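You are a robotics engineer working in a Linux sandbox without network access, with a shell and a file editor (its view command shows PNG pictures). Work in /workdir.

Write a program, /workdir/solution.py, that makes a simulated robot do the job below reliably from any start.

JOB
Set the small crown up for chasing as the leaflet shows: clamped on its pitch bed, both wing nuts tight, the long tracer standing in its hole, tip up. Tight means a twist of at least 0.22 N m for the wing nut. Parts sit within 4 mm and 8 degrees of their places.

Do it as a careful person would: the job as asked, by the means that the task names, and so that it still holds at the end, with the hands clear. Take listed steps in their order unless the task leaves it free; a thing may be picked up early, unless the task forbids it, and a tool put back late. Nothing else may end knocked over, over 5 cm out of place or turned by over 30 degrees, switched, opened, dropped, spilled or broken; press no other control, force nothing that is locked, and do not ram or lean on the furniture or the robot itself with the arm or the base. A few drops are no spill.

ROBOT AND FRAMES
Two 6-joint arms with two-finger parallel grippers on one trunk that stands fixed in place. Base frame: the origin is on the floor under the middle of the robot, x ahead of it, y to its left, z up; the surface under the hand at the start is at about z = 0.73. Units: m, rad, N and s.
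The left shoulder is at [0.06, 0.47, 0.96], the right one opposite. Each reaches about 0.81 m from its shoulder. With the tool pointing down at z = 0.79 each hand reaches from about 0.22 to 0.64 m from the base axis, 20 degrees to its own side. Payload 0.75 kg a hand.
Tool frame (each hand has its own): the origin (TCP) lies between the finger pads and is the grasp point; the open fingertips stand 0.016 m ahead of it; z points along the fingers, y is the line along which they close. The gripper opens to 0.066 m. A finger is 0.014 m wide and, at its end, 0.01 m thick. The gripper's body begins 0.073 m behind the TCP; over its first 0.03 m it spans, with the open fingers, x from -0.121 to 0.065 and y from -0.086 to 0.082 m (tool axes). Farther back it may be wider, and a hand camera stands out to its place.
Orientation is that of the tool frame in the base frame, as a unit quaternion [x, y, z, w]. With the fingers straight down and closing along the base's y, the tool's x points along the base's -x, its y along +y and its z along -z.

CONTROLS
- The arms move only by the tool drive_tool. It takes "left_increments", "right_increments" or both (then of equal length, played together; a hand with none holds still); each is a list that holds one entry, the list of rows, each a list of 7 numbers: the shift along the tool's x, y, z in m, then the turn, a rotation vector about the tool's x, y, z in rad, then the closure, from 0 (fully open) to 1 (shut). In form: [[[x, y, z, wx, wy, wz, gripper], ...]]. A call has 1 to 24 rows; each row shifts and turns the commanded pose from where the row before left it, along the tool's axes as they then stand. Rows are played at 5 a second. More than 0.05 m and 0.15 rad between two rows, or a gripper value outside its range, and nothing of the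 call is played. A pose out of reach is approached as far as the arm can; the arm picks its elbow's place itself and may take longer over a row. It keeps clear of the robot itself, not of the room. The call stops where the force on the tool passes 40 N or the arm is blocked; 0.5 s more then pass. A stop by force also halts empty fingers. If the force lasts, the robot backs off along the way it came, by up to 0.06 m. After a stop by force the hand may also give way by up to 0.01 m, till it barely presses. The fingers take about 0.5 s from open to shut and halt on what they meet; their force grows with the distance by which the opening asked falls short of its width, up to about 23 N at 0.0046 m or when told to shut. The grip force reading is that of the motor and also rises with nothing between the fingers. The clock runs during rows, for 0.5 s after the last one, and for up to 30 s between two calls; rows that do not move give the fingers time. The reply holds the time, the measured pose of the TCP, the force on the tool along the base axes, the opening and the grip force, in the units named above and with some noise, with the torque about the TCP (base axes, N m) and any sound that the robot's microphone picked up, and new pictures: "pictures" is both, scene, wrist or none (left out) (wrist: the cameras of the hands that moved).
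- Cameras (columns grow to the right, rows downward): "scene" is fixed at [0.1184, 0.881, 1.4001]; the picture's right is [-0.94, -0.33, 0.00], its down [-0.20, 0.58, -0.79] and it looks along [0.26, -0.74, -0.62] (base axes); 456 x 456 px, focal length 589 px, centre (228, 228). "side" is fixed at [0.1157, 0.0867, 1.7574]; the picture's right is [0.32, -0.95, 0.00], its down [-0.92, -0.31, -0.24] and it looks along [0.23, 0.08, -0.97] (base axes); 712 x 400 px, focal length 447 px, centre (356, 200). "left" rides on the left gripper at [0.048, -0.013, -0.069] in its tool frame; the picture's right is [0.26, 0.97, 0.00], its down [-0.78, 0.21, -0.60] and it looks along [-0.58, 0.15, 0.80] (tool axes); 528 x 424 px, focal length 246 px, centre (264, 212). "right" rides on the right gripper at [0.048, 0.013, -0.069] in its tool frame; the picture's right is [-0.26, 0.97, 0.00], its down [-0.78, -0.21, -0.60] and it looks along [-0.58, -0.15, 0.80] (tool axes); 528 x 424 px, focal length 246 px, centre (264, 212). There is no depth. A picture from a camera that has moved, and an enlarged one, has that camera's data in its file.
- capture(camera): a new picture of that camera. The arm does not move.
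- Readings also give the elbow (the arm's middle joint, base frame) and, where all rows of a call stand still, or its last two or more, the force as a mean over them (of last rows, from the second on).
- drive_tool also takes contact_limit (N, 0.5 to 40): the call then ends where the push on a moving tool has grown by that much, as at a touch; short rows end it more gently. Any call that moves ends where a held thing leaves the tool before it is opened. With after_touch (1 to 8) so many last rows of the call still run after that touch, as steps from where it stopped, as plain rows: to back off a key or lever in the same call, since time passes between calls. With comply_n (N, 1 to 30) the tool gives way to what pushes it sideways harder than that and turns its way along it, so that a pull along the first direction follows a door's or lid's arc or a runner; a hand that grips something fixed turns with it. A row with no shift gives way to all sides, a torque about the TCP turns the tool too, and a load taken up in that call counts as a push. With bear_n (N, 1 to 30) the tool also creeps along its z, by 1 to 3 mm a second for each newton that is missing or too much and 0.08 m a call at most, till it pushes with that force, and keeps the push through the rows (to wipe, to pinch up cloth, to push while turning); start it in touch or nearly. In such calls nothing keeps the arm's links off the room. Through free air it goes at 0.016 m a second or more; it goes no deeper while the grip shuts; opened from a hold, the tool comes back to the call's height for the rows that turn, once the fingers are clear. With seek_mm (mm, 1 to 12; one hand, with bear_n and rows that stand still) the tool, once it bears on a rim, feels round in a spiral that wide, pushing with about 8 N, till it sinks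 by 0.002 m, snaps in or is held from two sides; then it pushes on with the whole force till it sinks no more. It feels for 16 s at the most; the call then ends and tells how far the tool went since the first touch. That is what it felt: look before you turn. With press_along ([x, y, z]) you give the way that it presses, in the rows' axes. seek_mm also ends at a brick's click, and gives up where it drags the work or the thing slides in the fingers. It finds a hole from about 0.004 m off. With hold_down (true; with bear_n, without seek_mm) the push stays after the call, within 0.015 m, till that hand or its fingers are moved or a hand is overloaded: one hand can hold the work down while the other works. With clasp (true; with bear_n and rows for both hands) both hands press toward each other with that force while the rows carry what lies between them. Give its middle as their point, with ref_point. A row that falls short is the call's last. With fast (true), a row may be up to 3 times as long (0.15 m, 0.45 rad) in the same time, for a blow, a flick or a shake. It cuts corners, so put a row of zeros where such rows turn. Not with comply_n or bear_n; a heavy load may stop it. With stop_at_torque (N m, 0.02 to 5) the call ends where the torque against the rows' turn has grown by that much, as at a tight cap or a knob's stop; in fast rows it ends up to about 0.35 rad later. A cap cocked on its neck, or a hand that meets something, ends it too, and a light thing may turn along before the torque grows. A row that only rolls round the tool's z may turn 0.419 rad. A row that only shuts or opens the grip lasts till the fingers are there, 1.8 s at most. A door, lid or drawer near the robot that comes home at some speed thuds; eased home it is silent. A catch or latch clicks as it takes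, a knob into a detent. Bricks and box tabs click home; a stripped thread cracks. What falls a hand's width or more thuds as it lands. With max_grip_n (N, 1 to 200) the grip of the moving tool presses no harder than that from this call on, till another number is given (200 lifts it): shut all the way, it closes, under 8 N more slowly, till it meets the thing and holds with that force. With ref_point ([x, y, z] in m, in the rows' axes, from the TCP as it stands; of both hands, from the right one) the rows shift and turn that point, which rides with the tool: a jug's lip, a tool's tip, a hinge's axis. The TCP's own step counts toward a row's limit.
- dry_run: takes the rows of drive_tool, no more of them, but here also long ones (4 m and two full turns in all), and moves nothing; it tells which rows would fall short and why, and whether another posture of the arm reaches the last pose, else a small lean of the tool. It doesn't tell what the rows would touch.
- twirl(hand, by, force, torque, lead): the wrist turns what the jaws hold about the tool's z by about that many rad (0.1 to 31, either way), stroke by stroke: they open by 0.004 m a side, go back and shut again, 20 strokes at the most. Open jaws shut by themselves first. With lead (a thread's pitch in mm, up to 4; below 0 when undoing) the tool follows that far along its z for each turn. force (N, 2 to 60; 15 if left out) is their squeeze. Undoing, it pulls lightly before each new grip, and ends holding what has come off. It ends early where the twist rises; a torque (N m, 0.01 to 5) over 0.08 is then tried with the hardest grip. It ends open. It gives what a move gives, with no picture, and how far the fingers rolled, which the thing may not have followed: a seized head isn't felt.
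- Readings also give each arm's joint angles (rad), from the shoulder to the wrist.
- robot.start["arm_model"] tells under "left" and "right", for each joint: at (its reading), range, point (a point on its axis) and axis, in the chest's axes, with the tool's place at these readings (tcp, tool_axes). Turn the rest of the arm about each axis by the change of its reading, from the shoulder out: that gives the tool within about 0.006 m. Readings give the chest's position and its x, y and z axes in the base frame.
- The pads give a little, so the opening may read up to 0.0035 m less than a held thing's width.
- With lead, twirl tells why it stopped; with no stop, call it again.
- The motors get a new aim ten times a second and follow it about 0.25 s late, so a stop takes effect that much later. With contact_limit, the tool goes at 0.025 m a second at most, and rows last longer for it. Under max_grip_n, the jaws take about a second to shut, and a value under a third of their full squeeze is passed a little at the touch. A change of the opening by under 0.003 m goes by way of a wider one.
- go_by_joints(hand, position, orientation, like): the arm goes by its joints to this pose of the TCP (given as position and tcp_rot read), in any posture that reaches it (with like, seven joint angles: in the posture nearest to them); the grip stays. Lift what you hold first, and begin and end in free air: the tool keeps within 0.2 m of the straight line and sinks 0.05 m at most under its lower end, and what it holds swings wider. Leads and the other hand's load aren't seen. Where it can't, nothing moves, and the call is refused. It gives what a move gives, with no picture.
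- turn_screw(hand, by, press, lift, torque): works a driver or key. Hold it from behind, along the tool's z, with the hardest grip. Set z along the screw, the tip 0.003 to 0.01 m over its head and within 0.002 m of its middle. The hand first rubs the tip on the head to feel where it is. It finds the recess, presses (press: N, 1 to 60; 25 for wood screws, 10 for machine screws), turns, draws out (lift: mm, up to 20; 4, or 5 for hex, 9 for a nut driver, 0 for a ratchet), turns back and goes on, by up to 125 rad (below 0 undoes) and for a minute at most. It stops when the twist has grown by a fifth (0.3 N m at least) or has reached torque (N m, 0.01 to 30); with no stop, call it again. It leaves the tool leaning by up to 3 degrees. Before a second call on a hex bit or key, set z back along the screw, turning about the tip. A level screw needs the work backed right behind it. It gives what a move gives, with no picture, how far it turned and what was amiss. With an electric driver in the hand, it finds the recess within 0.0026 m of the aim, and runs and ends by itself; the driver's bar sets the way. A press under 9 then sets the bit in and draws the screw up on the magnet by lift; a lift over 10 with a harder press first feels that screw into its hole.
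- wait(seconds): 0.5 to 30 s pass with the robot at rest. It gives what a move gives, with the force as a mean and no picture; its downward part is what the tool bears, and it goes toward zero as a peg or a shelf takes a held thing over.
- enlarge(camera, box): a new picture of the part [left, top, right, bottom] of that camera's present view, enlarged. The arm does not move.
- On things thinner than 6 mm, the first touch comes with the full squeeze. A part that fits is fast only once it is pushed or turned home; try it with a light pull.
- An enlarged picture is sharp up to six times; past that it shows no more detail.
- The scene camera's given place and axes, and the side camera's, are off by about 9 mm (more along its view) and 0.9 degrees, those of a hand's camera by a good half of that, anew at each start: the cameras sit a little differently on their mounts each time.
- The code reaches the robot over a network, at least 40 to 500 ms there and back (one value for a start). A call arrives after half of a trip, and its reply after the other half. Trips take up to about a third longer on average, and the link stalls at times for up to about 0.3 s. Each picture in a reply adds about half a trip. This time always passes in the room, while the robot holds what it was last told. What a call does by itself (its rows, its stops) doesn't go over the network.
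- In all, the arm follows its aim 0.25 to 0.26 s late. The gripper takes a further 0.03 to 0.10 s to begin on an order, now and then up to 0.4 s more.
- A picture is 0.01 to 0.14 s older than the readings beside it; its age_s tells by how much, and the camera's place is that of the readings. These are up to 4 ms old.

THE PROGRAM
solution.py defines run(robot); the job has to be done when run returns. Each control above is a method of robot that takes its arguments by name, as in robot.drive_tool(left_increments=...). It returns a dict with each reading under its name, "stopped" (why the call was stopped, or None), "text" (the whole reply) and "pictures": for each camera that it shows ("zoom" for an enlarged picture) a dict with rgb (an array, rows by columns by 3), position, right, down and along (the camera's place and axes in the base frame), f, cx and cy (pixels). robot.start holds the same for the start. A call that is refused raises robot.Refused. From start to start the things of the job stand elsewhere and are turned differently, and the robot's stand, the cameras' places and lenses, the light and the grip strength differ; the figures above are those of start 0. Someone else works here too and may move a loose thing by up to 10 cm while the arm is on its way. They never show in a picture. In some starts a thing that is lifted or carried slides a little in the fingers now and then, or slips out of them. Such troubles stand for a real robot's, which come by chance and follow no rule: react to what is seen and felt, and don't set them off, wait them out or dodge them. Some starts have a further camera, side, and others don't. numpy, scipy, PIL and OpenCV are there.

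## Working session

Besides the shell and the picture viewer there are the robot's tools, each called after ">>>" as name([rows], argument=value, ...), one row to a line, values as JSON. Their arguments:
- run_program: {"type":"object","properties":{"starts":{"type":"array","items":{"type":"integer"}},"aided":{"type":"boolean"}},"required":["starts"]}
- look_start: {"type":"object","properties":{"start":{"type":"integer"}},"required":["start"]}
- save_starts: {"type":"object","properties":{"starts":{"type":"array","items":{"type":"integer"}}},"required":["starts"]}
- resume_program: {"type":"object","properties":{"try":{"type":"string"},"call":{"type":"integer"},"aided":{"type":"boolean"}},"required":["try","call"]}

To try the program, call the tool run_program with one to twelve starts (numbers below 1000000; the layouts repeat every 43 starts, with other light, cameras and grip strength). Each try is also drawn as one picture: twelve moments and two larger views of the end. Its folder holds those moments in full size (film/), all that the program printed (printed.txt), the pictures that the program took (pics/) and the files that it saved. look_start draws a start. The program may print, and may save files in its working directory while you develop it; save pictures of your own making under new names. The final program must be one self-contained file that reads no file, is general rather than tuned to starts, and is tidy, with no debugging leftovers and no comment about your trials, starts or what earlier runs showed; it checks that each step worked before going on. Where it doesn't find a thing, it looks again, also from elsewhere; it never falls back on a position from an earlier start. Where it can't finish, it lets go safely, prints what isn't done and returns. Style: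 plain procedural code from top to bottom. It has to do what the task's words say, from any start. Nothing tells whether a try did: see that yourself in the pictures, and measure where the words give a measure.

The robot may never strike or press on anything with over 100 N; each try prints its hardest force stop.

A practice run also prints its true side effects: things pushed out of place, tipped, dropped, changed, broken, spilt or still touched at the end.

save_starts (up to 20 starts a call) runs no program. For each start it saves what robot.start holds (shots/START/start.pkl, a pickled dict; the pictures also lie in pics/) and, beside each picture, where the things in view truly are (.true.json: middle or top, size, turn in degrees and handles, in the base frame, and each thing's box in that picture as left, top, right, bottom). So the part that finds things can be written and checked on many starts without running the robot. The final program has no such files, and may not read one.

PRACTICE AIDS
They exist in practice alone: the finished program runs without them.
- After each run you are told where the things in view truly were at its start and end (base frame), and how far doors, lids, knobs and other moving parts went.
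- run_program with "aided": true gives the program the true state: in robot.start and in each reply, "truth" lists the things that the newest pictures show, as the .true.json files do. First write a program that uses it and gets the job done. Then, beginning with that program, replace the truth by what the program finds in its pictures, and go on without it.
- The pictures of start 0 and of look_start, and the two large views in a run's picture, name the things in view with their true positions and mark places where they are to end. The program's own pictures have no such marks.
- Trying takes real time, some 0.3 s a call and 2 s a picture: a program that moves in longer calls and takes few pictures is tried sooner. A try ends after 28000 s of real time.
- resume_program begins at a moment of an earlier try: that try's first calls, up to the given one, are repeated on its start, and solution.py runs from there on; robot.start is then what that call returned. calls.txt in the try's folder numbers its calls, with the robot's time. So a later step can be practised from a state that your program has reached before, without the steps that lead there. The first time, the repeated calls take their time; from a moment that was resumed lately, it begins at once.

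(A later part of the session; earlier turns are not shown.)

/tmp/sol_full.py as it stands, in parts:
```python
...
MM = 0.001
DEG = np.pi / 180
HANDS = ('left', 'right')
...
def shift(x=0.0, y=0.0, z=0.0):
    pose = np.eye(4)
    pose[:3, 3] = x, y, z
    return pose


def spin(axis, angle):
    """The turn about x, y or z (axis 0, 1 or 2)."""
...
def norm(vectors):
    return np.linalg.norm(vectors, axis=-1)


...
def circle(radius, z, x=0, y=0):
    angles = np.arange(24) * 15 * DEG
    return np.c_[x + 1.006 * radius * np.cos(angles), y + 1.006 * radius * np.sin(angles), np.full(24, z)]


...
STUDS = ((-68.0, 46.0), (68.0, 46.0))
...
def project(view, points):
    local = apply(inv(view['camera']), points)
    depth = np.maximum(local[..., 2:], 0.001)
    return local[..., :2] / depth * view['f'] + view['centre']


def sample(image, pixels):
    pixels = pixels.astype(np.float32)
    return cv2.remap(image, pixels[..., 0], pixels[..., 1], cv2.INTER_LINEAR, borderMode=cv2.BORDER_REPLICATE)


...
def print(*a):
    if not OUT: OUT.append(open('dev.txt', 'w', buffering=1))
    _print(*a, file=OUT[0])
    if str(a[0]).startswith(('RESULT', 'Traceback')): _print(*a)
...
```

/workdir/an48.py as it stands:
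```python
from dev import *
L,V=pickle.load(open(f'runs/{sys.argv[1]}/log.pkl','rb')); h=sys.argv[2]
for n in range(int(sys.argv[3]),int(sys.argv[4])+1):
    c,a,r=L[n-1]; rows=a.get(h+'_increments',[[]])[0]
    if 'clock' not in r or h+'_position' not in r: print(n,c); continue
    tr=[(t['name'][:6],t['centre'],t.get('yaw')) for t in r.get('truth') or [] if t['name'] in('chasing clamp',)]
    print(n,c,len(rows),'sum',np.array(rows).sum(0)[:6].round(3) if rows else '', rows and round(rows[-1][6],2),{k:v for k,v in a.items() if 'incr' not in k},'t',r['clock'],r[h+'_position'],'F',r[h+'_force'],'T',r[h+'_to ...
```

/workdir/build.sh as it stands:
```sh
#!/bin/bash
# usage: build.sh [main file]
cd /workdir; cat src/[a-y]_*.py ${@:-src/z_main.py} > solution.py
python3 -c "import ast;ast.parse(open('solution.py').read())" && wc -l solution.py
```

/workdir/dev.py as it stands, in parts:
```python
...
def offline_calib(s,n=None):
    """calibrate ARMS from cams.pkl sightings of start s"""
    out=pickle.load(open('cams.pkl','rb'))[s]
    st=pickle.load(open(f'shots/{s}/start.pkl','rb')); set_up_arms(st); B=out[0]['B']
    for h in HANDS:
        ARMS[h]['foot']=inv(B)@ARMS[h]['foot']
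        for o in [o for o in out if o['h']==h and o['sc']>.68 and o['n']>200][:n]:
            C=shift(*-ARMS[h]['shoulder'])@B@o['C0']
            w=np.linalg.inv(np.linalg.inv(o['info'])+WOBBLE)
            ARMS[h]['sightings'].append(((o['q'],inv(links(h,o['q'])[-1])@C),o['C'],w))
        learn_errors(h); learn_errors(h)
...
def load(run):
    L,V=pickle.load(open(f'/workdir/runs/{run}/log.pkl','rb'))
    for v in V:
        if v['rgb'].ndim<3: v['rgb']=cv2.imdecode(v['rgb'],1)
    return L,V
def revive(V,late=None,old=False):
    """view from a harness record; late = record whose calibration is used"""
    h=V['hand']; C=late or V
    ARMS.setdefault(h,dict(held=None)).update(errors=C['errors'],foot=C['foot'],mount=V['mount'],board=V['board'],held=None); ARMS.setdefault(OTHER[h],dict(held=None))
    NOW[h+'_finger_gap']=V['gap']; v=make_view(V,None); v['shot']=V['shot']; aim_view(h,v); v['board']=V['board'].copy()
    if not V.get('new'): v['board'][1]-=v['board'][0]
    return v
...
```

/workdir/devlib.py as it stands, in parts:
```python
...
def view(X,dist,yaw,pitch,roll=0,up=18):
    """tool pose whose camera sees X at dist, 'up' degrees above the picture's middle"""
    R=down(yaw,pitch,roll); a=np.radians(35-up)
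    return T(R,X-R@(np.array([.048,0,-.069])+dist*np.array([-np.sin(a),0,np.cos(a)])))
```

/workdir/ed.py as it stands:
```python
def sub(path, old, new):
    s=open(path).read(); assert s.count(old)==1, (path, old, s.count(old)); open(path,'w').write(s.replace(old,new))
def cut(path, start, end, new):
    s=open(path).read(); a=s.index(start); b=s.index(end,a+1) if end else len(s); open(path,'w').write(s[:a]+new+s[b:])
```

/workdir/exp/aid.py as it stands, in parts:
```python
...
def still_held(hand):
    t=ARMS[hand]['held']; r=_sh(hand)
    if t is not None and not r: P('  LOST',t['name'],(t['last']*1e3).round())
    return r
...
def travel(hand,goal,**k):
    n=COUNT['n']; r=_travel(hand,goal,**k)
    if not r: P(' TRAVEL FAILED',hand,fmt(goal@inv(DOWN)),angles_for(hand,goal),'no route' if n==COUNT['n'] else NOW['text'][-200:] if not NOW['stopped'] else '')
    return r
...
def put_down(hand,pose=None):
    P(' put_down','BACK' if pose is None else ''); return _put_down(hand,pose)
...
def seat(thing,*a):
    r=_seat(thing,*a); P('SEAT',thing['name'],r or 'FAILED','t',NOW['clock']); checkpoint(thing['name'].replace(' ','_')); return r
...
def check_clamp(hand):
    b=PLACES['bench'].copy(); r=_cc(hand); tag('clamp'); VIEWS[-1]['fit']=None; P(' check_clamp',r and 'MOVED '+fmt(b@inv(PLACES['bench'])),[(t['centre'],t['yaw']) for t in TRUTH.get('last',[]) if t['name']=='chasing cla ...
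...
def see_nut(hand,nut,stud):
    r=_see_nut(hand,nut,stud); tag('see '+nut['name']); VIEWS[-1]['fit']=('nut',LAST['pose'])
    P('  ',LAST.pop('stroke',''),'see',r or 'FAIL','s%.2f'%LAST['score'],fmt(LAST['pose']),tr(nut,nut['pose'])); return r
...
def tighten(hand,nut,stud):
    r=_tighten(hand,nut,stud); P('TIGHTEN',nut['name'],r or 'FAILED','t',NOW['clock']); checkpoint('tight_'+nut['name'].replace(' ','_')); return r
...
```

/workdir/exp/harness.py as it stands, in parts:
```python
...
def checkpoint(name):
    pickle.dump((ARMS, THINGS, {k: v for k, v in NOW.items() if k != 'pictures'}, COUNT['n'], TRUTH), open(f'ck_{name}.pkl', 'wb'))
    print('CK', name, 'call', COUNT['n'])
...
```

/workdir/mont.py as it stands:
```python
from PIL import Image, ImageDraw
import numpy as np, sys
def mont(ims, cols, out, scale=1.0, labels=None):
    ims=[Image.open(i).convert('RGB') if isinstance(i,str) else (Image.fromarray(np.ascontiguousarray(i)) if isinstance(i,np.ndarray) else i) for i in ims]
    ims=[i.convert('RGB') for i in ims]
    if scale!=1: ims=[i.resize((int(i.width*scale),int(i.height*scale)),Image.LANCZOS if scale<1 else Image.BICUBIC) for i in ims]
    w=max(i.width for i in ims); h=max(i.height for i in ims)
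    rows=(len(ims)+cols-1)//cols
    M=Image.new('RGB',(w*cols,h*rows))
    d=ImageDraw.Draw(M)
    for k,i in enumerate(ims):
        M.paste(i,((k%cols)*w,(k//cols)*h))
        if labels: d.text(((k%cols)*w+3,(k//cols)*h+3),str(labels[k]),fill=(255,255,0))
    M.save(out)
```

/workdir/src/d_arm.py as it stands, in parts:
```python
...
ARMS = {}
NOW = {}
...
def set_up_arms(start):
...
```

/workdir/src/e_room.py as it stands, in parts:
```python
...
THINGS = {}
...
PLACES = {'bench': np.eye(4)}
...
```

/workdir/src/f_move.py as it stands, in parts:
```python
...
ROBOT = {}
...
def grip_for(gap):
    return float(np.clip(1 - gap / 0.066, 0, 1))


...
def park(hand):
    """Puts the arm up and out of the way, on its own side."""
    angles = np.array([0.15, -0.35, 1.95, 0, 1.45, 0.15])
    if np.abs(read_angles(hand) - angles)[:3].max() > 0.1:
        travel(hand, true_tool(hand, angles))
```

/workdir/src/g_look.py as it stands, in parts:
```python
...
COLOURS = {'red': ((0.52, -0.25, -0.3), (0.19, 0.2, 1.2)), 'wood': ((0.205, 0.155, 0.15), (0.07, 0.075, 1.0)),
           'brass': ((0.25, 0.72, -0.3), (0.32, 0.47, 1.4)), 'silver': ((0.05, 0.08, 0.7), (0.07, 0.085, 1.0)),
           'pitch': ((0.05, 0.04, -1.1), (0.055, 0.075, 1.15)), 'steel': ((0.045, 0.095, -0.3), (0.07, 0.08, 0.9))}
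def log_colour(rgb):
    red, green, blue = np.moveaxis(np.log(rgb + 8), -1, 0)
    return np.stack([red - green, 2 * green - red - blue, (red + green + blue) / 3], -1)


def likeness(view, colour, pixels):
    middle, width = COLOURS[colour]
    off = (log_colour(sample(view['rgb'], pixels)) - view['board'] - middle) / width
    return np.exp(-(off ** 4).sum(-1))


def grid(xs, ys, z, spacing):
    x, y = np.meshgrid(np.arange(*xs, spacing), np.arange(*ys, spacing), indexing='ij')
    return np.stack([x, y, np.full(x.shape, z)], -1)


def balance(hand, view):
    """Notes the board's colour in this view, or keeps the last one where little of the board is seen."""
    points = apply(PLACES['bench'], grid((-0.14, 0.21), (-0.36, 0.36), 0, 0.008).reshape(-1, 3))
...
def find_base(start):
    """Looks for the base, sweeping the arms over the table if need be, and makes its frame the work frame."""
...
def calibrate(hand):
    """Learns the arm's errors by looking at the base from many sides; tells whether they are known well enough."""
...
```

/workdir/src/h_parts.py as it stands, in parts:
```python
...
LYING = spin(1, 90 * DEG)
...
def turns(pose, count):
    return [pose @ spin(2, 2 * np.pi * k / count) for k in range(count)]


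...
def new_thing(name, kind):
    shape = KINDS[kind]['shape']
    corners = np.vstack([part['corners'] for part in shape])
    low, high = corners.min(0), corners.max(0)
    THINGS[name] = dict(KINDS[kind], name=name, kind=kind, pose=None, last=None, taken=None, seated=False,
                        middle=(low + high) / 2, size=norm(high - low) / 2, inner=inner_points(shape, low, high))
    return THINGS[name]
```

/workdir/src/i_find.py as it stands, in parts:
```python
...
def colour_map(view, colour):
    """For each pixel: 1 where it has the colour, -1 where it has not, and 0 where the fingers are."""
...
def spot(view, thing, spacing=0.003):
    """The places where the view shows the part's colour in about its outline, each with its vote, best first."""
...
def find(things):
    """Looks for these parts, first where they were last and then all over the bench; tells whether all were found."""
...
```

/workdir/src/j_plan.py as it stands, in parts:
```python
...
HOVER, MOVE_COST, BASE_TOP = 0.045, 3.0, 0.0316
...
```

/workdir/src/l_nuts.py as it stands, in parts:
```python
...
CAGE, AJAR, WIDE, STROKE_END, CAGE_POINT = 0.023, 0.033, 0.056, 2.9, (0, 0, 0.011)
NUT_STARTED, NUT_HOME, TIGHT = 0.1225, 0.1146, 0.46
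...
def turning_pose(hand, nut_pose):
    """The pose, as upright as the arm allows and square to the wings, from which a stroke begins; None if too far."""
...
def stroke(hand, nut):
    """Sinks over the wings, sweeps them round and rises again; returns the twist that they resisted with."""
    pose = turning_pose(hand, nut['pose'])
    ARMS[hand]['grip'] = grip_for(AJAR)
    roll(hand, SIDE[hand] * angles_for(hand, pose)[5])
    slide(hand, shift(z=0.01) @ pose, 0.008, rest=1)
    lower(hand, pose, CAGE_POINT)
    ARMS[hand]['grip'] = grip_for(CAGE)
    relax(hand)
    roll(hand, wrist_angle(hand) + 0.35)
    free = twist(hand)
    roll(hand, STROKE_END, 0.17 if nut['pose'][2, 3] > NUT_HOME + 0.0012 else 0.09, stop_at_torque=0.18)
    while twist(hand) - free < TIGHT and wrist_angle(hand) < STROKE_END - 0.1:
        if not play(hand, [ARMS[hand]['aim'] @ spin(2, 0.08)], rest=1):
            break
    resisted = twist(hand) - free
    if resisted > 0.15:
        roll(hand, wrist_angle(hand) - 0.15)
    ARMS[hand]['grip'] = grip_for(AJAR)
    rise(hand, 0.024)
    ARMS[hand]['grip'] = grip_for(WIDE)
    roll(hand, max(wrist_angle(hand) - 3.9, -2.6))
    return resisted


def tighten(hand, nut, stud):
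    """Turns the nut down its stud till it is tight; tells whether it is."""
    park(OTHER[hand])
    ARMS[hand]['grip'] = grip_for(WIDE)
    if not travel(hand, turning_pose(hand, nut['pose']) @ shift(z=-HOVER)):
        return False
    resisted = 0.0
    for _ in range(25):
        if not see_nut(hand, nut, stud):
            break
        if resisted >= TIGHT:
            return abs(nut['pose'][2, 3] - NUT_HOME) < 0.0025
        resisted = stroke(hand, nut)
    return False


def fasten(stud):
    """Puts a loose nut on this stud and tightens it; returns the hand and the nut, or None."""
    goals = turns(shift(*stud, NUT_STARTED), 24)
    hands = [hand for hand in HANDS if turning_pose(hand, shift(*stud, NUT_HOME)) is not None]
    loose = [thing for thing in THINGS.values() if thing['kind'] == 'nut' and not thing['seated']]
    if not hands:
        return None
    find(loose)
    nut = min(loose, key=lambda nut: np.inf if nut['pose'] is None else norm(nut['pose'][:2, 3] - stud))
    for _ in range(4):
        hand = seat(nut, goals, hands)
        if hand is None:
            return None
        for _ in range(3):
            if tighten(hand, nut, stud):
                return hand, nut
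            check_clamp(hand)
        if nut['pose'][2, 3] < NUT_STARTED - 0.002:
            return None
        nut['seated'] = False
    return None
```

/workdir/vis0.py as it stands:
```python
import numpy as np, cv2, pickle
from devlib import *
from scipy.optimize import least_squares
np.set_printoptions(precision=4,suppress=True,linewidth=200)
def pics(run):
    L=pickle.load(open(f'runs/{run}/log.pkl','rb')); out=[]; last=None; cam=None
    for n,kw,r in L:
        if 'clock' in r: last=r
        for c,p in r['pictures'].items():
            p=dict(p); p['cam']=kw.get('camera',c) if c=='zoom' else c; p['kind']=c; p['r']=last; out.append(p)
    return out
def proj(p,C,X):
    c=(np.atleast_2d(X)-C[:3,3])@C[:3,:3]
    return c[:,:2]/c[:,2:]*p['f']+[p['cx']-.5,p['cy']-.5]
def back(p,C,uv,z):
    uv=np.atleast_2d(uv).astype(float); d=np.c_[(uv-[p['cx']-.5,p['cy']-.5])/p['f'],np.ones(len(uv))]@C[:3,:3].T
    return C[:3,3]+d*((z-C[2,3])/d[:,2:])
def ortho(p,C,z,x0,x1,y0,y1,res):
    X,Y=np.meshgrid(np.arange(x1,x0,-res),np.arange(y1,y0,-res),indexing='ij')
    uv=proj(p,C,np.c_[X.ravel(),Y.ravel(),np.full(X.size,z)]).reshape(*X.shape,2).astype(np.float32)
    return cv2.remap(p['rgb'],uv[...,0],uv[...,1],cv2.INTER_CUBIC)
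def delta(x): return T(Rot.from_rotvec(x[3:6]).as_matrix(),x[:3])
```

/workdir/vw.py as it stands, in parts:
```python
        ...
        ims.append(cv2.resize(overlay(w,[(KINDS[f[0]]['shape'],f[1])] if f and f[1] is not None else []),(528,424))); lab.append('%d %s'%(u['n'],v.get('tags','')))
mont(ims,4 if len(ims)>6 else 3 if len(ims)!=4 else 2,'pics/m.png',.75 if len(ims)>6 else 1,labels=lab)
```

>>> run_program(starts=[47,54], aided=true)

```text
start 47: the program ran to its end; ended at 451 s after 241 calls; force stops 0; side effects: none; picture: runs/040_start47/film.png
truly, at the start (base frame, m): pitch bed middle [0.41, 0.304, 0.76], turned -83.0 degrees; small pitch-filled crown middle [0.327, 0.247, 0.78], turned 0.0 degrees; clamp bar middle [0.343, -0.295, 0.752], turned -126.0 degrees; long tracer middle [0.5, -0.283, 0.764], turned -90.0 degrees; wing nut middle [0.481, -0.345, 0.756], turned 71.0 degrees; wing nut middle [0.497, -0.185, 0.756], turned 99.0 degrees; chasing clamp middle [0.367, 0.002, 0.807], turned -90.0 degrees; grey work board middle [0.402, 0.002, 0.747], turned -90.0 degrees; leaflet middle [0.716, 0.057, 0.863], turned -93.0 degrees
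truly, at the end (base frame, m): pitch bed middle [0.368, 0.028, 0.784], turned -90.0 degrees; small pitch-filled crown middle [0.368, 0.022, 0.815], turned 1.0 degrees; clamp bar middle [0.343, -0.295, 0.752], turned -126.0 degrees; long tracer middle [0.5, -0.283, 0.764], turned -90.0 degrees; wing nut middle [0.481, -0.345, 0.756], turned 71.0 degrees; wing nut middle [0.497, -0.185, 0.756], turned 99.0 degrees; blue name plate middle [0.367, 0.505, 0.766], turned -90.0 degrees; red name plate middle [0.415, 0.505, 0.766], turned -90.0 degrees; yellow name plate middle [0.463, 0.505, 0.766], turned -90.0 degrees; plate block middle [0.415, 0.505, 0.74], turned -90.0 degrees; divider middle [0.615, 0.478, 0.768], turned -90.0 degrees; blue checked cloth middle [0.453, 0.681, 0.747]; divider middle [0.615, 0.522, 0.768], turned -90.0 degrees; slotted block middle [0.615, 0.5, 0.74], turned -90.0 degrees
RESULT bar calls 241 t 450.8

start 54: the program ran to its end; ended at 1220 s after 729 calls; force stops 0; side effects: none; picture: runs/040_start54/film.png
truly, at the start (base frame, m): pitch bed middle [0.542, 0.361, 0.76], turned -153.0 degrees; small pitch-filled crown middle [0.377, 0.297, 0.78], turned 0.0 degrees; clamp bar middle [0.437, -0.138, 0.761], turned -90.0 degrees; long tracer middle [0.55, -0.233, 0.764], turned -90.0 degrees; wing nut middle [0.394, -0.248, 0.756], turned 141.0 degrees; wing nut middle [0.343, -0.302, 0.756], turned -53.0 degrees; chasing clamp middle [0.417, 0.052, 0.807], turned -90.0 degrees; grey work board middle [0.452, 0.052, 0.747], turned -90.0 degrees; leaflet middle [0.759, 0.095, 0.863], turned -92.0 degrees; blue name plate middle [0.417, 0.555, 0.766], turned -90.0 degrees
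truly, at the end (base frame, m): pitch bed middle [0.419, 0.077, 0.784], turned -90.0 degrees; small pitch-filled crown middle [0.418, 0.071, 0.815], turned -1.0 degrees; clamp bar middle [0.418, 0.099, 0.852], turned 90.0 degrees; long tracer middle [0.418, -0.032, 0.803], turned -91.0 degrees; wing nut middle [0.486, 0.099, 0.871], turned -43.0 degrees; wing nut middle [0.35, 0.099, 0.871], turned 145.0 degrees; blue name plate middle [0.417, 0.555, 0.766], turned -90.0 degrees; red name plate middle [0.465, 0.555, 0.766], turned -90.0 degrees; yellow name plate middle [0.513, 0.555, 0.766], turned -90.0 degrees; plate block middle [0.465, 0.555, 0.74], turned -90.0 degrees
RESULT None calls 729 t 1220.3
```

```bash
cd /workdir; cut -c1-200 runs/040_start47/dev.txt | tail -n +9; grep -E "SHOV|clamp|stroke|TIGHT" runs/040_start54/dev.txt | cut -c1-200
```

```text
#116  confirm bed True s0.75 moved [-0.5 -0.2 -0.3] [-0.6 -0.4  0.2] T[ 0.7 -1.  -1.8] y-83.0 t0
#124   lower 7 [ 1.1 -1.1  0.7] [-0.5 -0.2  0. ] F [-0.1, -0.1, 3.0]
#127   held True s0.80 moved [ 1.6 -0.7 -1.3] [-0.   0.1  0. ] gap 0.0561 at [ 40.5 303.5  39.6] [-0.4  1.   7.1] T[-1.2 -0.3 -0.4] y-83.0 t1
#129   sight left True [ 0.2 -0.1 -0.1 -0.5  0.5  0.1]
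#129   held True s0.79 moved [ 0.   0.1 -0.3] [-0. -0.  0.] gap 0.0561 at [-1.4 22.7 68.6] [-0.   0.2  0. ] T[-1.4 -0.3 -0.4] y-90.0 t1
#139   lower 9 [-0.9  0.7  3.4] [ 0.   0.4 -0.1] F [-5.3, 6.4, -1.0]
#140   held True s0.79 moved [-0.2  0.   0.1] [-0.  0.  0.] gap 0.0561 at [-0.9 25.  26.1] [ 0.   0.4 -0.1] T[-1.8  0.  -0.9] y-90.0 t1
#143  confirm bed True s0.78 moved [0.7 0.9 0.5] [-0.9 -0.1  0.1] T[-0.4 -0.4  0.2] y-90.0 t0
#143 SEAT bed left t 272.4
CK bed call 143
#149 SHOVED [([0.367, 0.002, 0.807], -90.0)]
#149 plan crown ('left', 'g6 w57 l10>10', '[ 0.  19.8 70.2] [-90.  90.   0.]', True, 3.9) 0.1s
#152  confirm crown True s0.56 moved [-1.   2.2 -1.7] [-1.4  0.1 -0.4] T[ 0.7  2.5 -0.9] y0.0 t90
#160   lower 7 [-0.1  1.  -0.1] [ 0.2  0.5 -0. ] F [0.2, -0.5, 3.3]
#163   held True s0.45 moved [-0.8 -0.6 -0.6] [-0.2 -2.5 -0.6] gap 0.0577 at [-42.5 249.5  76.2] [ 34.2  87.7 124.9] T[0.5 2.5 0.2] y9.0 t90
#165   sight left True [-0.2 -0.1 -0.   0.1  0.  -0.2]
#165   held True s0.46 moved [ 0.   0.2 -0.4] [-0.3 -0.1  0.6] gap 0.0577 at [ -1.9  20.  112.1] [ 53.   89.1 142.6] T[-0.9  3.   0.1] y-17.0 t89
#178   lower 12 [0.6 0.1 2.5] [ 0.1 -0.1 -0. ] F [0.0, 1.3, 4.4]
#179   held True s0.48 moved [-0.1 -0.3  0.6] [ 0.4  0.  -0.3] gap 0.0577 at [ 0.9 20.1 71.1] [-84.2  89.4   6.1] T[-0.1  3.1 -0.9] y-19.0 t88
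#182  confirm crown True s0.54 moved [ 1.5  2.4 -0.8] [-1.6 -0.  -0.9] T[ 0.5  2.2 -0.6] y1.0 t90
#182 SEAT crown left t 328.5
CK crown call 182
#240 SEAT bar FAILED t 447.7
CK bar call 240
RESULT bar calls 241 t 450.8
#108 SHOVED [([0.418, 0.053, 0.807], -90.0)]
#126  check_clamp False [([0.418, 0.053, 0.807], -90.0)]
#296    stroke 4 [-0.3  0.1 -1.2] tips [174 131 131 161] tw 0.09 see True s0.73 [ 68.5  46.2 122.6] [-0.   0.1 29.8] T[-1.  -1.   0.5] y-151.0 t0
#308    stroke 4 [-0.4 -0.4 -3.6] tips [161 129 128 156] tw 0.01 see True s0.75 [ 68.2  46.3 122.2] [ 0.  -0.  28.5] T[-1.  -1.   1.1] y28.0 t0
#322    stroke 6 [ 0.5 -0.6  0.2] tips [156 130 127 153] tw 0.07 see True s0.76 [ 68.3  46.1 121.5] [ 0.4 -0.  29.2] T[-1.  -1.   0.4] y-151.0 t0
#334    stroke 4 [-0.6  0.1 -1. ] tips [153 129 129 153] tw 0.04 see True s0.76 [ 68.4  46.3 120.8] [ 0.7  0.2 29.4] T[-1.  -1.   0.8] y29.0 t0
#345    stroke 3 [ 0.6 -0.5 -0.7] tips [154 128 128 154] tw 0.01 see True s0.75 [ 68.2  46.2 120.1] [ 0.3  0.3 28.7] T[-1.  -1.   1.1] y-152.0 t0
#356    stroke 3 [-1.2 -1.2 -2. ] tips [156 125 126 150] tw 0.06 see True s0.75 [ 68.2  46.2 119.5] [ 0.1  0.8 27.1] T[-1.  -1.   0.5] y27.0 t0
#368    stroke 4 [-1.5  0.5 -2.2] tips [150 125 124 147] tw 0.04 see True s0.73 [ 68.3  46.1 118.9] [ 0.6  0.  24.8] T[-1.  -1.   0.9] y-156.0 t0
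#379    stroke 3 [-1.2 -0.2  0.2] tips [148 121 124 152] tw 0.04 see True s0.75 [ 68.4  46.  118.4] [ 0.4 -0.  28.9] T[-1.  -1.   0.4] y28.0 t0
#390    stroke 3 [ 0.3 -0.8  0.2] tips [151 129 128 154] tw 0.05 see True s0.73 [ 68.2  46.3 117.9] [-0.1  0.3 28.2] T[-1.  -1.   0.8] y-152.0 t0
#401    stroke 3 [-0.4 -1.5  0.3] tips [154 125 124 152] tw 0.07 see True s0.74 [ 68.3  46.1 117.3] [ 0.1  0.  29.4] T[-1.  -1.   1.2] y29.0 t0
#412    stroke 3 [-1.2  0.3 -2.3] tips [152 123 125 150] tw 0.05 see True s0.74 [ 68.3  46.3 116.6] [ 0.4  0.1 29.8] T[-1.  -1.   0.5] y-150.0 t0
#425    stroke 5 [-0.2 -0.2  0.2] tips [151 126 126 152] tw 0.08 see True s0.75 [ 68.3  46.2 116. ] [ 0.3 -0.  28.4] T[-1. -1.  1.] y28.0 t0
#439    stroke 3 [-0.   0.  -0.1] tips [154 124 124 124 164] tw 0.63 see True s0.73 [ 68.6  46.3 114.8] [  0.2   0.2 139.4] T[-1.  -1.  -0.2] y-41.0 t0
#439 TIGHTEN nut True t 756.4
#496    stroke 5 [ 0.4 -1.1 -2. ] tips [170 131 132 150] tw 0.09 see True s0.69 [-66.9  46.6 121.9] [ -0.5   0.1 113.1] T[-1.  -1.  -0.1] y-67.0 t0
#507    stroke 3 [ 0.2 -0.4  0.2] tips [152 129 132 157] tw 0.08 see True s0.70 [-66.9  46.5 121.1] [ -0.4   0.3 110.1] T[-1.  -1.   0.1] y110.0 t0
#519    stroke 4 [-0.7 -0.6 -1.8] tips [153 132 132 157] tw 0.09 see True s0.67 [-67.   46.5 120.5] [ -0.4   0.3 113.8] T[-1.  -1.   0.5] y-66.0 t0
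#531    stroke 4 [-1.2 -0.5  0.5] tips [157 129 133 160] tw 0.10 see True s0.69 [-67.1  46.7 119.8] [ -0.4   0.7 110.9] T[-1.  -1.  -0.2] y111.0 t0
#543    stroke 4 [ 0.1 -0.9 -2.3] tips [160 124 130 155] tw -0.01 see True s0.73 [-66.9  46.7 119.2] [ -0.4   0.1 116.7] T[-1.  -1.   0.2] y-63.0 t0
#555    stroke 4 [ 0.2 -0.4  0.7] tips [154 127 131 158] tw 0.03 see True s0.70 [-66.8  46.5 118.3] [ -0.5   0.3 116.7] T[-1.  -1.  -0.7] y117.0 t0
#568    stroke 5 [ 0.6  1.  -1.4] tips [155 126 128 158] tw 0.02 see True s0.68 [-67.1  46.9 117.8] [ -0.6   0.4 114. ] T[-1.  -1.  -0.3] y-66.0 t0
#582    stroke 6 [-0.3  0.5 -2.5] tips [158 128 125 149] tw 0.05 see True s0.68 [-66.9  46.8 117.1] [ -0.6   0.2 114.4] T[-1. -1.  0.] y114.0 t0
#594    stroke 4 [-0.4 -0.3  0.8] tips [150 128 131 157] tw 0.02 see True s0.68 [-67.   47.  116.6] [ -0.5   0.3 116.4] T[-1.  -1.  -0.4] y-64.0 t0
#606    stroke 4 [-0.5 -0.3 -0.7] tips [158 124 127 154] tw 0.04 see True s0.65 [-67.2  46.7 116. ] [ -0.6   0.2 115.5] T[-1. -1. -0.] y116.0 t0
#618    stroke 4 [-0.6 -0.2 -0.7] tips [152 120 126 153] tw 0.01 see True s0.68 [-67.2  46.9 115.4] [ -0.8   0.3 115.8] T[-1.  -1.   0.4] y-64.0 t0
#636    stroke 6 [-1.2 -0.3 -0.5] tips [152 125 130 130 156] tw 0.55 see True s0.71 [-67.3  47.1 114.9] [ -0.3   0.1 145.3] T[-1.  -1.  -0.2] y145.0 t0
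#636 TIGHTEN other nut True t 1073.5
#654    stroke 4 [-0.9  0.6 -4. ] tips [165 118 118 118 158] tw 0.62 see True s0.70 [ 68.1  46.2 114.2] [  0.1   0.4 136.9] T[-1.  -1.  -0.9] y-43.0 t0
#654 TIGHTEN nut True t 1104.6
```

```bash
cd /workdir; head -9 runs/040_start47/dev.txt | cut -c1-200; cat > an50.py <<'E'
from dev import *
L,V=load(sys.argv[1])
for v in V[:int(sys.argv[2])]: print(v['n'],v['hand'],v['f'].__round__(),v['board'],v.get('tags',''))
E
python3 an50.py 040_start47 40; python3 an48.py 040_start47 right 144 149 | cut -c1-260
```

```text
#48  study bed s0.61 [ 44.2 300.9  -1.5] [-0.3  0.6  6.6] T[ 1.3 -1.  -1.5] y-83.0 t0
#50  study crown s0.62 [-39.4 245.3  35.8] [ 4.2 89.5 94.3] T[0.6 0.3 0.8] y0.0 t90
#53  study bar s0.01 NONE [ 158. -139.    7.] T[ -24 -297    7] y-126.0 t0
#64  study nut s0.73 [ 115.4 -346.1    0.5] [-0.2 -0.1 70.8] T[1.4 0.9 0.5] y71.0 t0
#67  study other nut s0.71 [ 130.9 -185.8    0.1] [  0.2   0.1 -81.1] T[0.9 1.1 0.1] y99.0 t0
#70  study tracer s0.64 [ 134.6 -284.    17.6] [-89.7  89.  -89.7] T[ 1.8  1.  -1.4] y-90.0 t90
CK ready call 114
#114 plan bed ('left', 'g25 w55 l10>10', '[ 0.  24.5 23.7] [0. 0. 0.]', True, 3.9) 0.1s
#116  confirm bed True s0.75 moved [-0.5 -0.2 -0.3] [-0.6 -0.4  0.2] T[ 0.7 -1.  -1.8] y-83.0 t0
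0 left 246 [0.036 0.046 4.77 ] 
0 right 246 [ 0.03  -0.014  5.113] 
5 left 246 [0.034 0.053 5.   ] 
7 left 246 [0.037 0.057 4.666] 
9 left 246 [0.036 0.054 4.863] 
11 left 246 [0.037 0.056 4.764] 
13 left 246 [0.034 0.049 5.039] 
15 left 246 [0.034 0.05  4.971] 
17 left 246 [0.035 0.058 4.789] 
20 right 246 [ 0.028 -0.006  5.057] 
22 right 246 [ 0.027 -0.012  5.258] 
24 right 246 [ 0.028 -0.011  5.003] 
26 right 246 [ 0.028 -0.007  5.021] 
29 right 246 [ 0.031 -0.01   5.102] 
32 right 246 [ 0.029 -0.004  4.892] 
34 right 246 [ 0.029 -0.006  5.068] 
37 left 246 [0.033 0.053 4.992] 
39 left 246 [0.034 0.053 4.904] 
42 right 246 [ 0.027 -0.007  5.149] 
44 right 246 [ 0.024 -0.007  5.232] 
47 left 246 [0.034 0.053 4.733] 
48 left 656 [0.084 0.07  4.854] ['study bed']
50 left 246 [0.035 0.054 4.72 ] ['study crown']
53 right 246 [ 0.026 -0.006  4.97 ] ['study bar']
55 right 246 [ 0.025 -0.009  5.266] 
58 left 246 [0.036 0.052 4.844] 
60 left 246 [0.036 0.044 4.961] 
63 right 246 [ 0.022 -0.003  5.093] 
64 right 983 [0.016 0.005 5.251] ['study nut']
66 right 246 [0.021 0.004 4.981] 
67 right 983 [ 0.022 -0.001  5.082] ['study other nut']
69 right 246 [ 0.022 -0.003  5.097] 
70 right 687 [0.022 0.003 4.981] ['study tracer']
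73 left 246 [0.034 0.055 4.945] 
75 left 246 [0.036 0.055 4.915] 
77 left 246 [0.034 0.054 4.905] 
80 right 246 [ 0.03  -0.004  4.991] 
82 right 246 [ 0.025 -0.009  5.069] 
84 right 246 [ 0.027 -0.008  4.977] 
87 left 246 [0.035 0.056 4.961] 
144 drive_tool 0 sum  [] {} t 277.5 [0.3266, -0.4309, 1.0552] F [1.7, -0.6, -0.5] T [-0.01, -0.02, 0.07] gap 0.066 0.1 q [ 0.143 -0.358  1.955  0.003  1.452  0.145]  []
145 drive_tool 15 sum [-0.12   0.385  0.231 -0.022  0.097 -1.061] 1.0 {} t 281.2 [0.2601, -0.0696, 0.8294] F [-4.6, -8.9, 2.2] T [-0.01, 0.09, -0.04] gap 0.0 25.5 q [ 1.115  0.515  1.628 -0.021  1.018  0.077]  [('chasin', [0.367, 0.002, 0.807], -90.0)]
146 drive_tool 9 sum [ 0.003  0.     0.062 -0.003  0.01   0.003] 1.0 {} t 283.6 [0.2619, -0.0681, 0.7735] F [1.7, 1.7, 3.4] T [-0.11, 0.13, 0.05] gap 0.0 25.2 q [ 1.115  0.627  1.651 -0.028  0.878  0.077]  [('chasin', [0.367, 0.002, 0.807], -90.0)]
147 drive_tool 11 sum [-0.028 -0.044 -0.001 -0.007 -0.003  0.01 ] 1.0 {} t 286.4 [0.2734, -0.0661, 0.7687] F [-23.9, -22.8, 12.6] T [0.36, -0.5, -0.13] gap 0.0 25.5 q [ 1.082  0.686  1.555  0.009  0.974 -0.012]  [('chasin', [0.367, 0.002, 0.807], -90.0)]
148 drive_tool 2 sum [ 0.018  0.031 -0.009  0.017 -0.038  0.009] 1.0 {} t 287.4 [0.2729, -0.0694, 0.7706] F [4.7, 10.3, -5.9] T [-0.04, 0.09, 0.07] gap 0.0 25.8 q [ 1.091  0.639  1.641 -0.028  0.866  0.07 ]  [('chasin', [0.367, 0.002, 0.807], -90.0)]
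149 drive_tool 12 sum [-0.01  -0.002 -0.086  0.002 -0.021  0.005] 1.0 {} t 290.4 [0.2751, -0.068, 0.8523] F [-2.0, -0.8, -5.0] T [0.07, -0.06, -0.06] gap 0.0 26.0 q [ 1.093  0.482  1.599 -0.037  1.051  0.079]  [('chasin', [0.367, 0.002, 0.807], -90.0)]
```

```bash
cd /workdir; cat > an51.py <<'E'
from dev import *
L,V=load(sys.argv[1]); kind=sys.argv[2]; place=np.array([float(x) for x in sys.argv[3].split(',')])*MM; ims=[]
THINGS.clear(); t=new_thing(kind,kind)
for n in map(int,sys.argv[4:]):
    v=[v for v in V if v['n']<=n][-1]; w=revive(v)
    px=project(w,place); u,vv=px.astype(int)
    if 3<u<524 and 3<vv<420: print(n,'px',px,'rgb',w['rgb'][vv,u],'rel',log_colour(w['rgb'][vv-1:vv+2,u-1:u+2]).mean((0,1))-w['board'],COLOURS[t['colour']])
    print(n,[(round(float(a),2),(p*1e3).round()) for a,p in spot(w,t)])
    im=np.clip(w['rgb'],0,255).astype(np.uint8).copy(); cv2.circle(im,(int(u),int(vv)),12,(0,255,0)); ims+= [im,np.repeat(((colour_map(w,t['colour'])+1)*127).astype(np.uint8)[...,None],3,2)]
mont(ims,4 if len(ims)>4 else 2,'pics/m.png',.75 if len(ims)>4 else 1)
E
python3 an51.py 040_start47 bar -24,-297,14 42 44
```

```text
42 px [270.01   72.945] rgb [254.663 231.011 155.12 ] rel [0.067 0.296 0.233] ((0.205, 0.155, 0.15), (0.07, 0.075, 1.0))
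42 []
44 px [136.541  36.89 ] rgb [254.745 254.822 178.422] rel [-0.023  0.352  0.223] ((0.205, 0.155, 0.15), (0.07, 0.075, 1.0))
44 [(0.19, array([ 251., -142.,    7.]))]
```

View /workdir/pics/m.png

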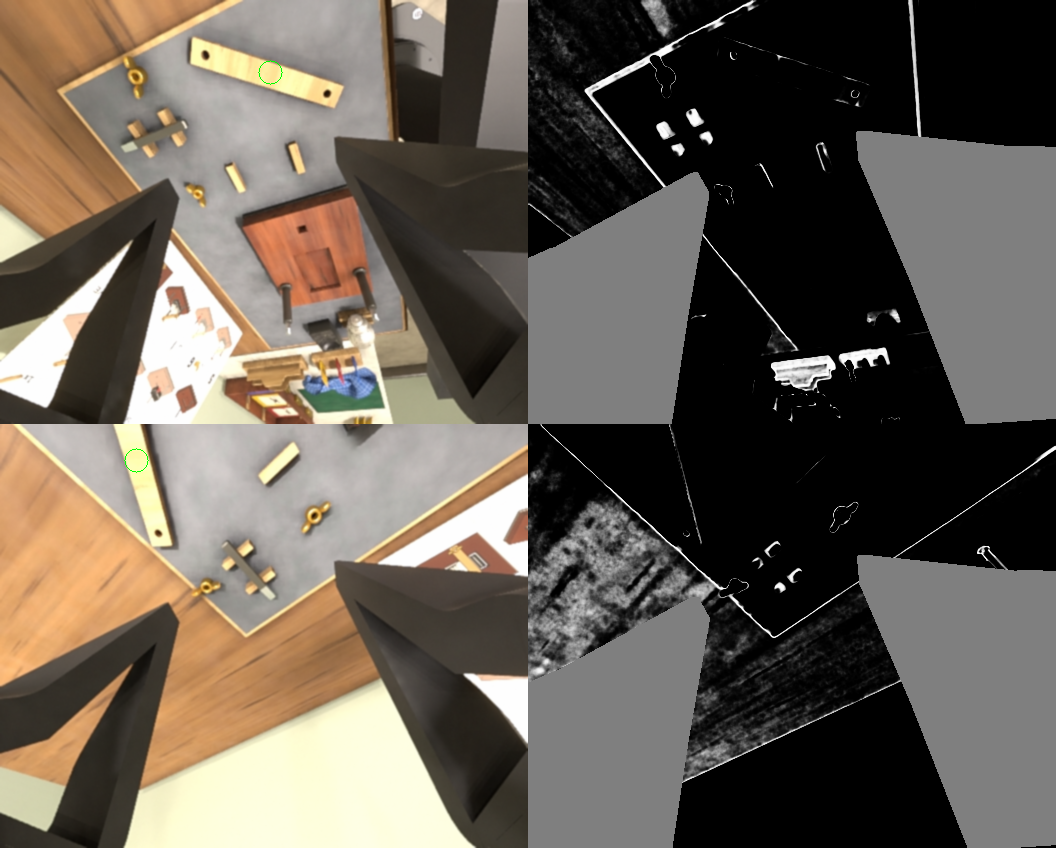

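```bash
cd /workdir; cat > e_.py <<'E'
from ed import *
cut('src/g_look.py',"def likeness(","def grid(",'''def likeness(view, colour, pixels):
    """How well these pixels agree with a colour; an overexposed channel is taken to be as bright as that asks for."""
    middle, width = COLOURS[colour]
    redness, yellowness, _ = view['board'] + middle
    rgb = sample(view['rgb'], pixels)
    burnt = (rgb > 246) & ((rgb[..., 2:] <= 246) | (colour == 'silver'))
    for channel, step in ((1, redness + yellowness), (0, redness)):
        expected = (rgb[..., channel + 1] + 8) * np.exp(step) - 8
        rgb[..., channel] = np.maximum(rgb[..., channel], expected * burnt[..., channel])
    return np.exp(-(((log_colour(rgb) - view['board'] - middle) / width) ** 4).sum(-1))


''')
E
python3 e_.py; python3 an51.py 040_start47 bar -24,-297,14 42 44; python3 - <<'E'
from dev import *
for run in sorted(os.listdir('runs')):
    if run[:3] in('036','038','040','029','030','031') and os.path.exists(f'runs/{run}/log.pkl'):
        L,V=pickle.load(open(f'runs/{run}/log.pkl','rb'))
        print(run,[np.percentile([v['board'][2] for v in V if v['hand']==h and v['f']<300 and 'board' in v] or [0],[10,90]).round(2).tolist() for h in HANDS],end='; ')
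E
```

```text
42 px [270.01   72.945] rgb [254.663 231.011 155.12 ] rel [0.067 0.296 0.233] ((0.205, 0.155, 0.15), (0.07, 0.075, 1.0))
42 [(0.51, array([ -22., -295.,    7.])), (0.21, array([  44., -349.,    7.])), (0.18, array([ -94., -247.,    7.]))]
44 px [136.541  36.89 ] rgb [254.745 254.822 178.422] rel [-0.023  0.352  0.223] ((0.205, 0.155, 0.15), (0.07, 0.075, 1.0))
44 [(0.41, array([ -25., -301.,    7.])), (0.23, array([  47., -346.,    7.])), (0.18, array([ 251., -142.,    7.]))]
029_start0 [[4.71, 4.9], [4.65, 4.84]]; 029_start1 [[4.62, 4.83], [4.7, 4.87]]; 029_start14 [[4.75, 4.93], [4.7, 4.89]]; 029_start17 [[4.7, 4.98], [4.76, 4.91]]; 029_start18 [[4.74, 4.86], [4.68, 4.86]]; 029_start19 [[4.58, 4.71], [4.65, 4.95]]; 029_start20 [[4.71, 4.93], [4.76, 4.86]]; 029_start25 [[4.66, 4.83], [4.66, 4.85]]; 029_start33 [[4.56, 4.83], [4.72, 4.93]]; 029_start34 [[4.62, 4.78], [4.64, 4.9]]; 029_start36 [[4.61, 4.81], [4.69, 4.91]]; 029_start37 [[4.47, 4.72], [4.74, 4.87]]; 030_start2 [[4.83, 4.83], [4.7, 4.7]]; 030_start23 [[4.67, 4.67], [4.83, 4.83]]; 030_start42 [[4.83, 4.83], [4.83, 4.83]]; 031_start0 [[4.68, 4.91], [4.65, 4.75]]; 031_start18 [[4.76, 4.87], [4.77, 4.86]]; 031_start3 [[4.71, 4.91], [4.71, 4.85]]; 031_start42 [[4.8, 5.02], [4.8, 5.02]]; 036_start0 [[4.74, 4.9], [4.65, 4.81]]; 036_start18 [[4.33, 4.87], [4.71, 4.87]]; 036_start26 [[4.58, 4.84], [4.78, 4.92]]; 036_start3 [[4.67, 4.94], [4.68, 4.87]]; 036_start36 [[4.62, 4.87], [4.73, 4.93]]; 036_start6 [[4.69, 4.89], [4.72, 4.92]]; 038_start49 [[4.61, 4.84], [4.68, 4.83]]; 038_start52 [[4.51, 4.95], [4.87, 5.13]]; 038_start57 [[4.63, 4.86], [4.8, 4.96]]; 038_start59 [[4.62, 4.87], [4.81, 4.98]]; 038_start61 [[4.73, 5.01], [4.89, 5.11]]; 038_start62 [[4.68, 4.89], [4.72, 4.92]]; 038_start66 [[4.73, 4.94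], [4.8, 5.01]]; 038_start69 [[4.68, 5.03], [4.75, 4.92]]; 038_start77 [[4.63, 4.83], [4.68, 4.95]]; 038_start78 [[3.78, 4.91], [4.69, 4.85]]; 038_start80 [[4.62, 4.87], [4.75, 4.93]]; 038_start83 [[4.71, 5.0], [4.72, 5.01]]; 040_start47 [[4.74, 5.04], [4.97, 5.23]]; 040_start54 [[4.63, 4.86], [4.74, 4.85]]; 
```

>>> save_starts(starts=[100,101,102,103,104,105,106,107,108,109,110,111,112,113,114,115,116,117,118,119])

```text
shots/100: start.pkl, pics/000_scene.true.json, pics/000_right.true.json, pics/000_left.true.json, pics/000_side.true.json
shots/101: start.pkl, pics/000_scene.true.json, pics/000_right.true.json, pics/000_left.true.json, pics/000_side.true.json
shots/102: start.pkl, pics/000_scene.true.json, pics/000_right.true.json, pics/000_left.true.json, pics/000_side.true.json
shots/103: start.pkl, pics/000_scene.true.json, pics/000_right.true.json, pics/000_left.true.json, pics/000_side.true.json
shots/104: start.pkl, pics/000_scene.true.json, pics/000_right.true.json, pics/000_left.true.json, pics/000_side.true.json
shots/105: start.pkl, pics/000_scene.true.json, pics/000_right.true.json, pics/000_left.true.json, pics/000_side.true.json
shots/106: start.pkl, pics/000_scene.true.json, pics/000_right.true.json, pics/000_left.true.json, pics/000_side.true.json
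shots/107: start.pkl, pics/000_scene.true.json, pics/000_right.true.json, pics/000_left.true.json, pics/000_side.true.json
shots/108: start.pkl, pics/000_scene.true.json, pics/000_right.true.json, pics/000_left.true.json, pics/000_side.true.json
shots/109: start.pkl, pics/000_scene.true.json, pics/000_right.true.json, pics/000_left.true.json, pics/000_side.true.json
shots/110: start.pkl, pics/000_scene.true.json, pics/000_right.true.json, pics/000_left.true.json, pics/000_side.true.json
shots/111: start.pkl, pics/000_scene.true.json, pics/000_right.true.json, pics/000_left.true.json, pics/000_side.true.json
shots/112: start.pkl, pics/000_scene.true.json, pics/000_right.true.json, pics/000_left.true.json, pics/000_side.true.json
shots/113: start.pkl, pics/000_scene.true.json, pics/000_right.true.json, pics/000_left.true.json, pics/000_side.true.json
shots/114: start.pkl, pics/000_scene.true.json, pics/000_right.true.json, pics/000_left.true.json, pics/000_side.true.json
shots/115: start.pkl, pics/000_scene.true.json, pics/000_right.true.json, pics/000_left.true.json, pics/000_side.true.json
shots/116: start.pkl, pics/000_scene.true.json, pics/000_right.true.json, pics/000_left.true.json, pics/000_side.true.json
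shots/117: start.pkl, pics/000_scene.true.json, pics/000_right.true.json, pics/000_left.true.json, pics/000_side.true.json
shots/118: start.pkl, pics/000_scene.true.json, pics/000_right.true.json, pics/000_left.true.json, pics/000_side.true.json
shots/119: start.pkl, pics/000_scene.true.json, pics/000_right.true.json, pics/000_left.true.json, pics/000_side.true.json
```

```bash
cd /workdir; cat > an52.py <<'E'
from dev import *
R=[]
for s in sorted(int(d) for d in os.listdir('shots') if d.isdigit()):
    st=pickle.load(open(f'shots/{s}/start.pkl','rb'))
    for h in HANDS:
        p=st['pictures'][h]; rgb=p['rgb'].astype(np.float32); g=rgb.mean(2)
        noise=np.median(np.abs(g-cv2.GaussianBlur(g,(0,0),1.5)))*1.48
        gr=np.hypot(cv2.Sobel(g,-1,1,0),cv2.Sobel(g,-1,0,1))/8; g2=cv2.GaussianBlur(g,(0,0),1.5); gr2=np.hypot(cv2.Sobel(g2,-1,1,0),cv2.Sobel(g2,-1,0,1))/8
        m=gr2>np.percentile(gr2,99); sharp=np.median(gr[m]/gr2[m])
        lc=log_colour(rgb).reshape(-1,3); grey=lc[(np.abs(lc[:,:2])<.12).all(1)&(lc[:,2]>4.2)&(lc[:,2]<5.4)]
        R.append((s,HANDS.index(h),g.mean(),(rgb.max(2)>250).mean()*100,noise,sharp,*np.median(grey,0),p['f']))
R=np.array(R); names='mean clipped noise sharp a b l f'.split()
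for k,n in enumerate(names):
    o=np.argsort(R[:,k+2]); f=lambda i:'%d%s:%.3f'%(R[i,0],'LR'[int(R[i,1])],R[i,k+2])
    print(n,'median %.3f'%np.median(R[:,k+2]),'low',[f(i) for i in o[:5]],'high',[f(i) for i in o[-5:]])
E
python3 an52.py
```

```text
mean median 100.825 low ['37L:74.519', '8L:80.138', '35L:80.739', '13L:82.898', '105R:84.363'] high ['21R:125.645', '20L:125.937', '11L:135.790', '47R:139.384', '4R:142.597']
clipped median 2.403 low ['3L:0.000', '3R:0.000', '2R:0.000', '7L:0.000', '13R:0.000'] high ['21L:10.117', '20L:11.046', '47R:16.323', '4R:16.345', '11L:16.778']
noise median 1.190 low ['110R:0.891', '44R:0.951', '13R:0.966', '116R:0.969', '20R:0.971'] high ['113L:1.482', '30L:1.493', '1L:1.530', '21L:1.614', '11L:1.662']
sharp median 1.815 low ['102R:1.448', '3R:1.472', '27R:1.512', '46R:1.514', '18L:1.530'] high ['19R:2.256', '21L:2.271', '14L:2.279', '13L:2.300', '103R:2.327']
a median -0.012 low ['7L:-0.085', '114R:-0.079', '0R:-0.079', '22R:-0.075', '42L:-0.070'] high ['21L:0.053', '41L:0.054', '20R:0.059', '110R:0.061', '31R:0.064']
b median 0.018 low ['119R:-0.034', '36R:-0.033', '113R:-0.029', '112R:-0.028', '19R:-0.023'] high ['110R:0.067', '114R:0.068', '13R:0.072', '20R:0.099', '106R:0.108']
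l median 4.778 low ['13R:4.317', '9R:4.611', '33L:4.618', '43L:4.621', '43R:4.631'] high ['100R:5.005', '11L:5.010', '47R:5.048', '4R:5.071', '106R:5.137']
f median 245.800 low ['0L:245.800', '0R:245.800', '1L:245.800', '1R:245.800', '2L:245.800'] high ['117R:245.800', '118L:245.800', '118R:245.800', '119L:245.800', '119R:245.800']
```

```bash
cd /workdir; cat > src/y_job.py <<'E'


# ---------------------------------------------------------------- the job

GOALS = {'bed': [shift(0, 0.0245, 0.0237)], 'crown': [shift(0, 0.0198, 0.0702) @ spin(2, 90 * DEG) @ LYING],
         'bar': turns(shift(0, 0.046, 0.103), 2), 'tracer': turns(shift(0, -0.085, 0.0583), 2)}
STEPS = ['bed in the pocket', 'crown on the bed', 'bar over the studs', 'first wing nut tight',
         'second wing nut tight', 'both wing nuts tried again', 'tracer in its hole']


def get_ready(start):
    """Finds the clamp, learns the arms' errors and looks for the loose parts; tells whether the work can begin."""
    set_up_arms(start)
    PLACES['bench'] = np.eye(4)
    THINGS.clear()
    for name in ('bed', 'crown', 'bar', 'nut', 'other nut', 'tracer'):
        new_thing(name, name.split()[-1])
    if not find_base(start) or not all(calibrate(hand) for hand in HANDS):
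        print('The clamp was not seen well enough.')
        return False
    find(list(THINGS.values()))
    return True


def do_steps(to_do):
    """Takes the leaflet's steps in their order, and strikes each off the list once it has been checked."""
    for name in ('bed', 'crown', 'bar'):
        if seat(THINGS[name], GOALS[name]) is None:
            return
        to_do.pop(0)
    fastened = []
    for stud in np.array(STUDS[::-1]) * MM:
        fastened.append(fasten(stud))
        if fastened[-1] is None:
            return
        to_do.pop(0)
    if not retighten(*fastened[0]):
        return
    to_do.pop(0)
    if seat(THINGS['tracer'], GOALS['tracer']):
        to_do.pop(0)


def leave():
    """Lays down what the hands still hold and takes them out of the way."""
    for hand in HANDS:
        if still_held(hand):
            put_down(hand)
    for hand in HANDS:
        park(hand)
E
cat > src/z_main.py <<'E'


def run(robot):
    ROBOT['robot'] = robot
    to_do = list(STEPS)
    try:
        if get_ready(robot.start):
            do_steps(to_do)
    except robot.Refused as refusal:
        print(f'A call was refused: {refusal}')
    try:
        leave()
    except robot.Refused as refusal:
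        to_do.append(f'hands clear ({refusal})')
    print(f'Not done: {", ".join(to_do)}.' if to_do else 'The crown is set up for chasing.')
E
cat > e_.py <<'E'
from ed import *
cut('src/l_nuts.py',"def fasten(",None,'''def retighten(hand, nut, stud):
    """Tightens the nut, with a look at the clamp after each try that fails; tells whether it is tight."""
    for _ in range(3):
        if tighten(hand, nut, stud):
            return True
        check_clamp(hand)
    return False


def fasten(stud):
    """Puts a loose nut on this stud and tightens it; returns the hand, the nut and the stud, or None."""
    goals = turns(shift(*stud, NUT_STARTED), 24)
    hands = [hand for hand in HANDS if turning_pose(hand, shift(*stud, NUT_HOME)) is not None]
    loose = [thing for thing in THINGS.values() if thing['kind'] == 'nut' and not thing['seated']]
    if not hands:
        return None
    find(loose)
    nut = min(loose, key=lambda nut: np.inf if nut['pose'] is None else norm(nut['pose'][:2, 3] - stud))
    for _ in range(4):
        hand = seat(nut, goals, hands)
        if hand is None:
            return None
        if retighten(hand, nut, stud):
            return hand, nut, stud
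        if nut['pose'][2, 3] < NUT_STARTED - 0.002:
            return None
        nut['seated'] = False
    return None
''')
sub('src/l_nuts.py',"""    ARMS[hand]['grip'] = grip_for(WIDE)
    if not travel(hand, turning_pose(hand, nut['pose']) @ shift(z=-HOVER)):
        return False
""","""    ARMS[hand]['grip'] = grip_for(WIDE)
    pose = turning_pose(hand, nut['pose'])
    if pose is None or not travel(hand, pose @ shift(z=-HOVER)):
        return False
""")
sub('src/l_nuts.py',"""        if not see_nut(hand, nut, stud):
            break
""","""        if not see_nut(hand, nut, stud) or turning_pose(hand, nut['pose']) is None:
            break
""")
E
python3 e_.py; cat > exp/full.py <<'E'
def main(robot):
    to_do = list(STEPS)
    ok = get_ready(robot.start); checkpoint('ready')
    if ok: do_steps(to_do)
    leave()
    print('RESULT', to_do or 'OK', 'calls', COUNT['n'], 't', NOW['clock'])
E
./build.sh exp/harness.py exp/aid.py exp/full.py; python3 an19.py 2>&1 | tail -5 | cut -c1-250
```

```text
1978 solution.py
```

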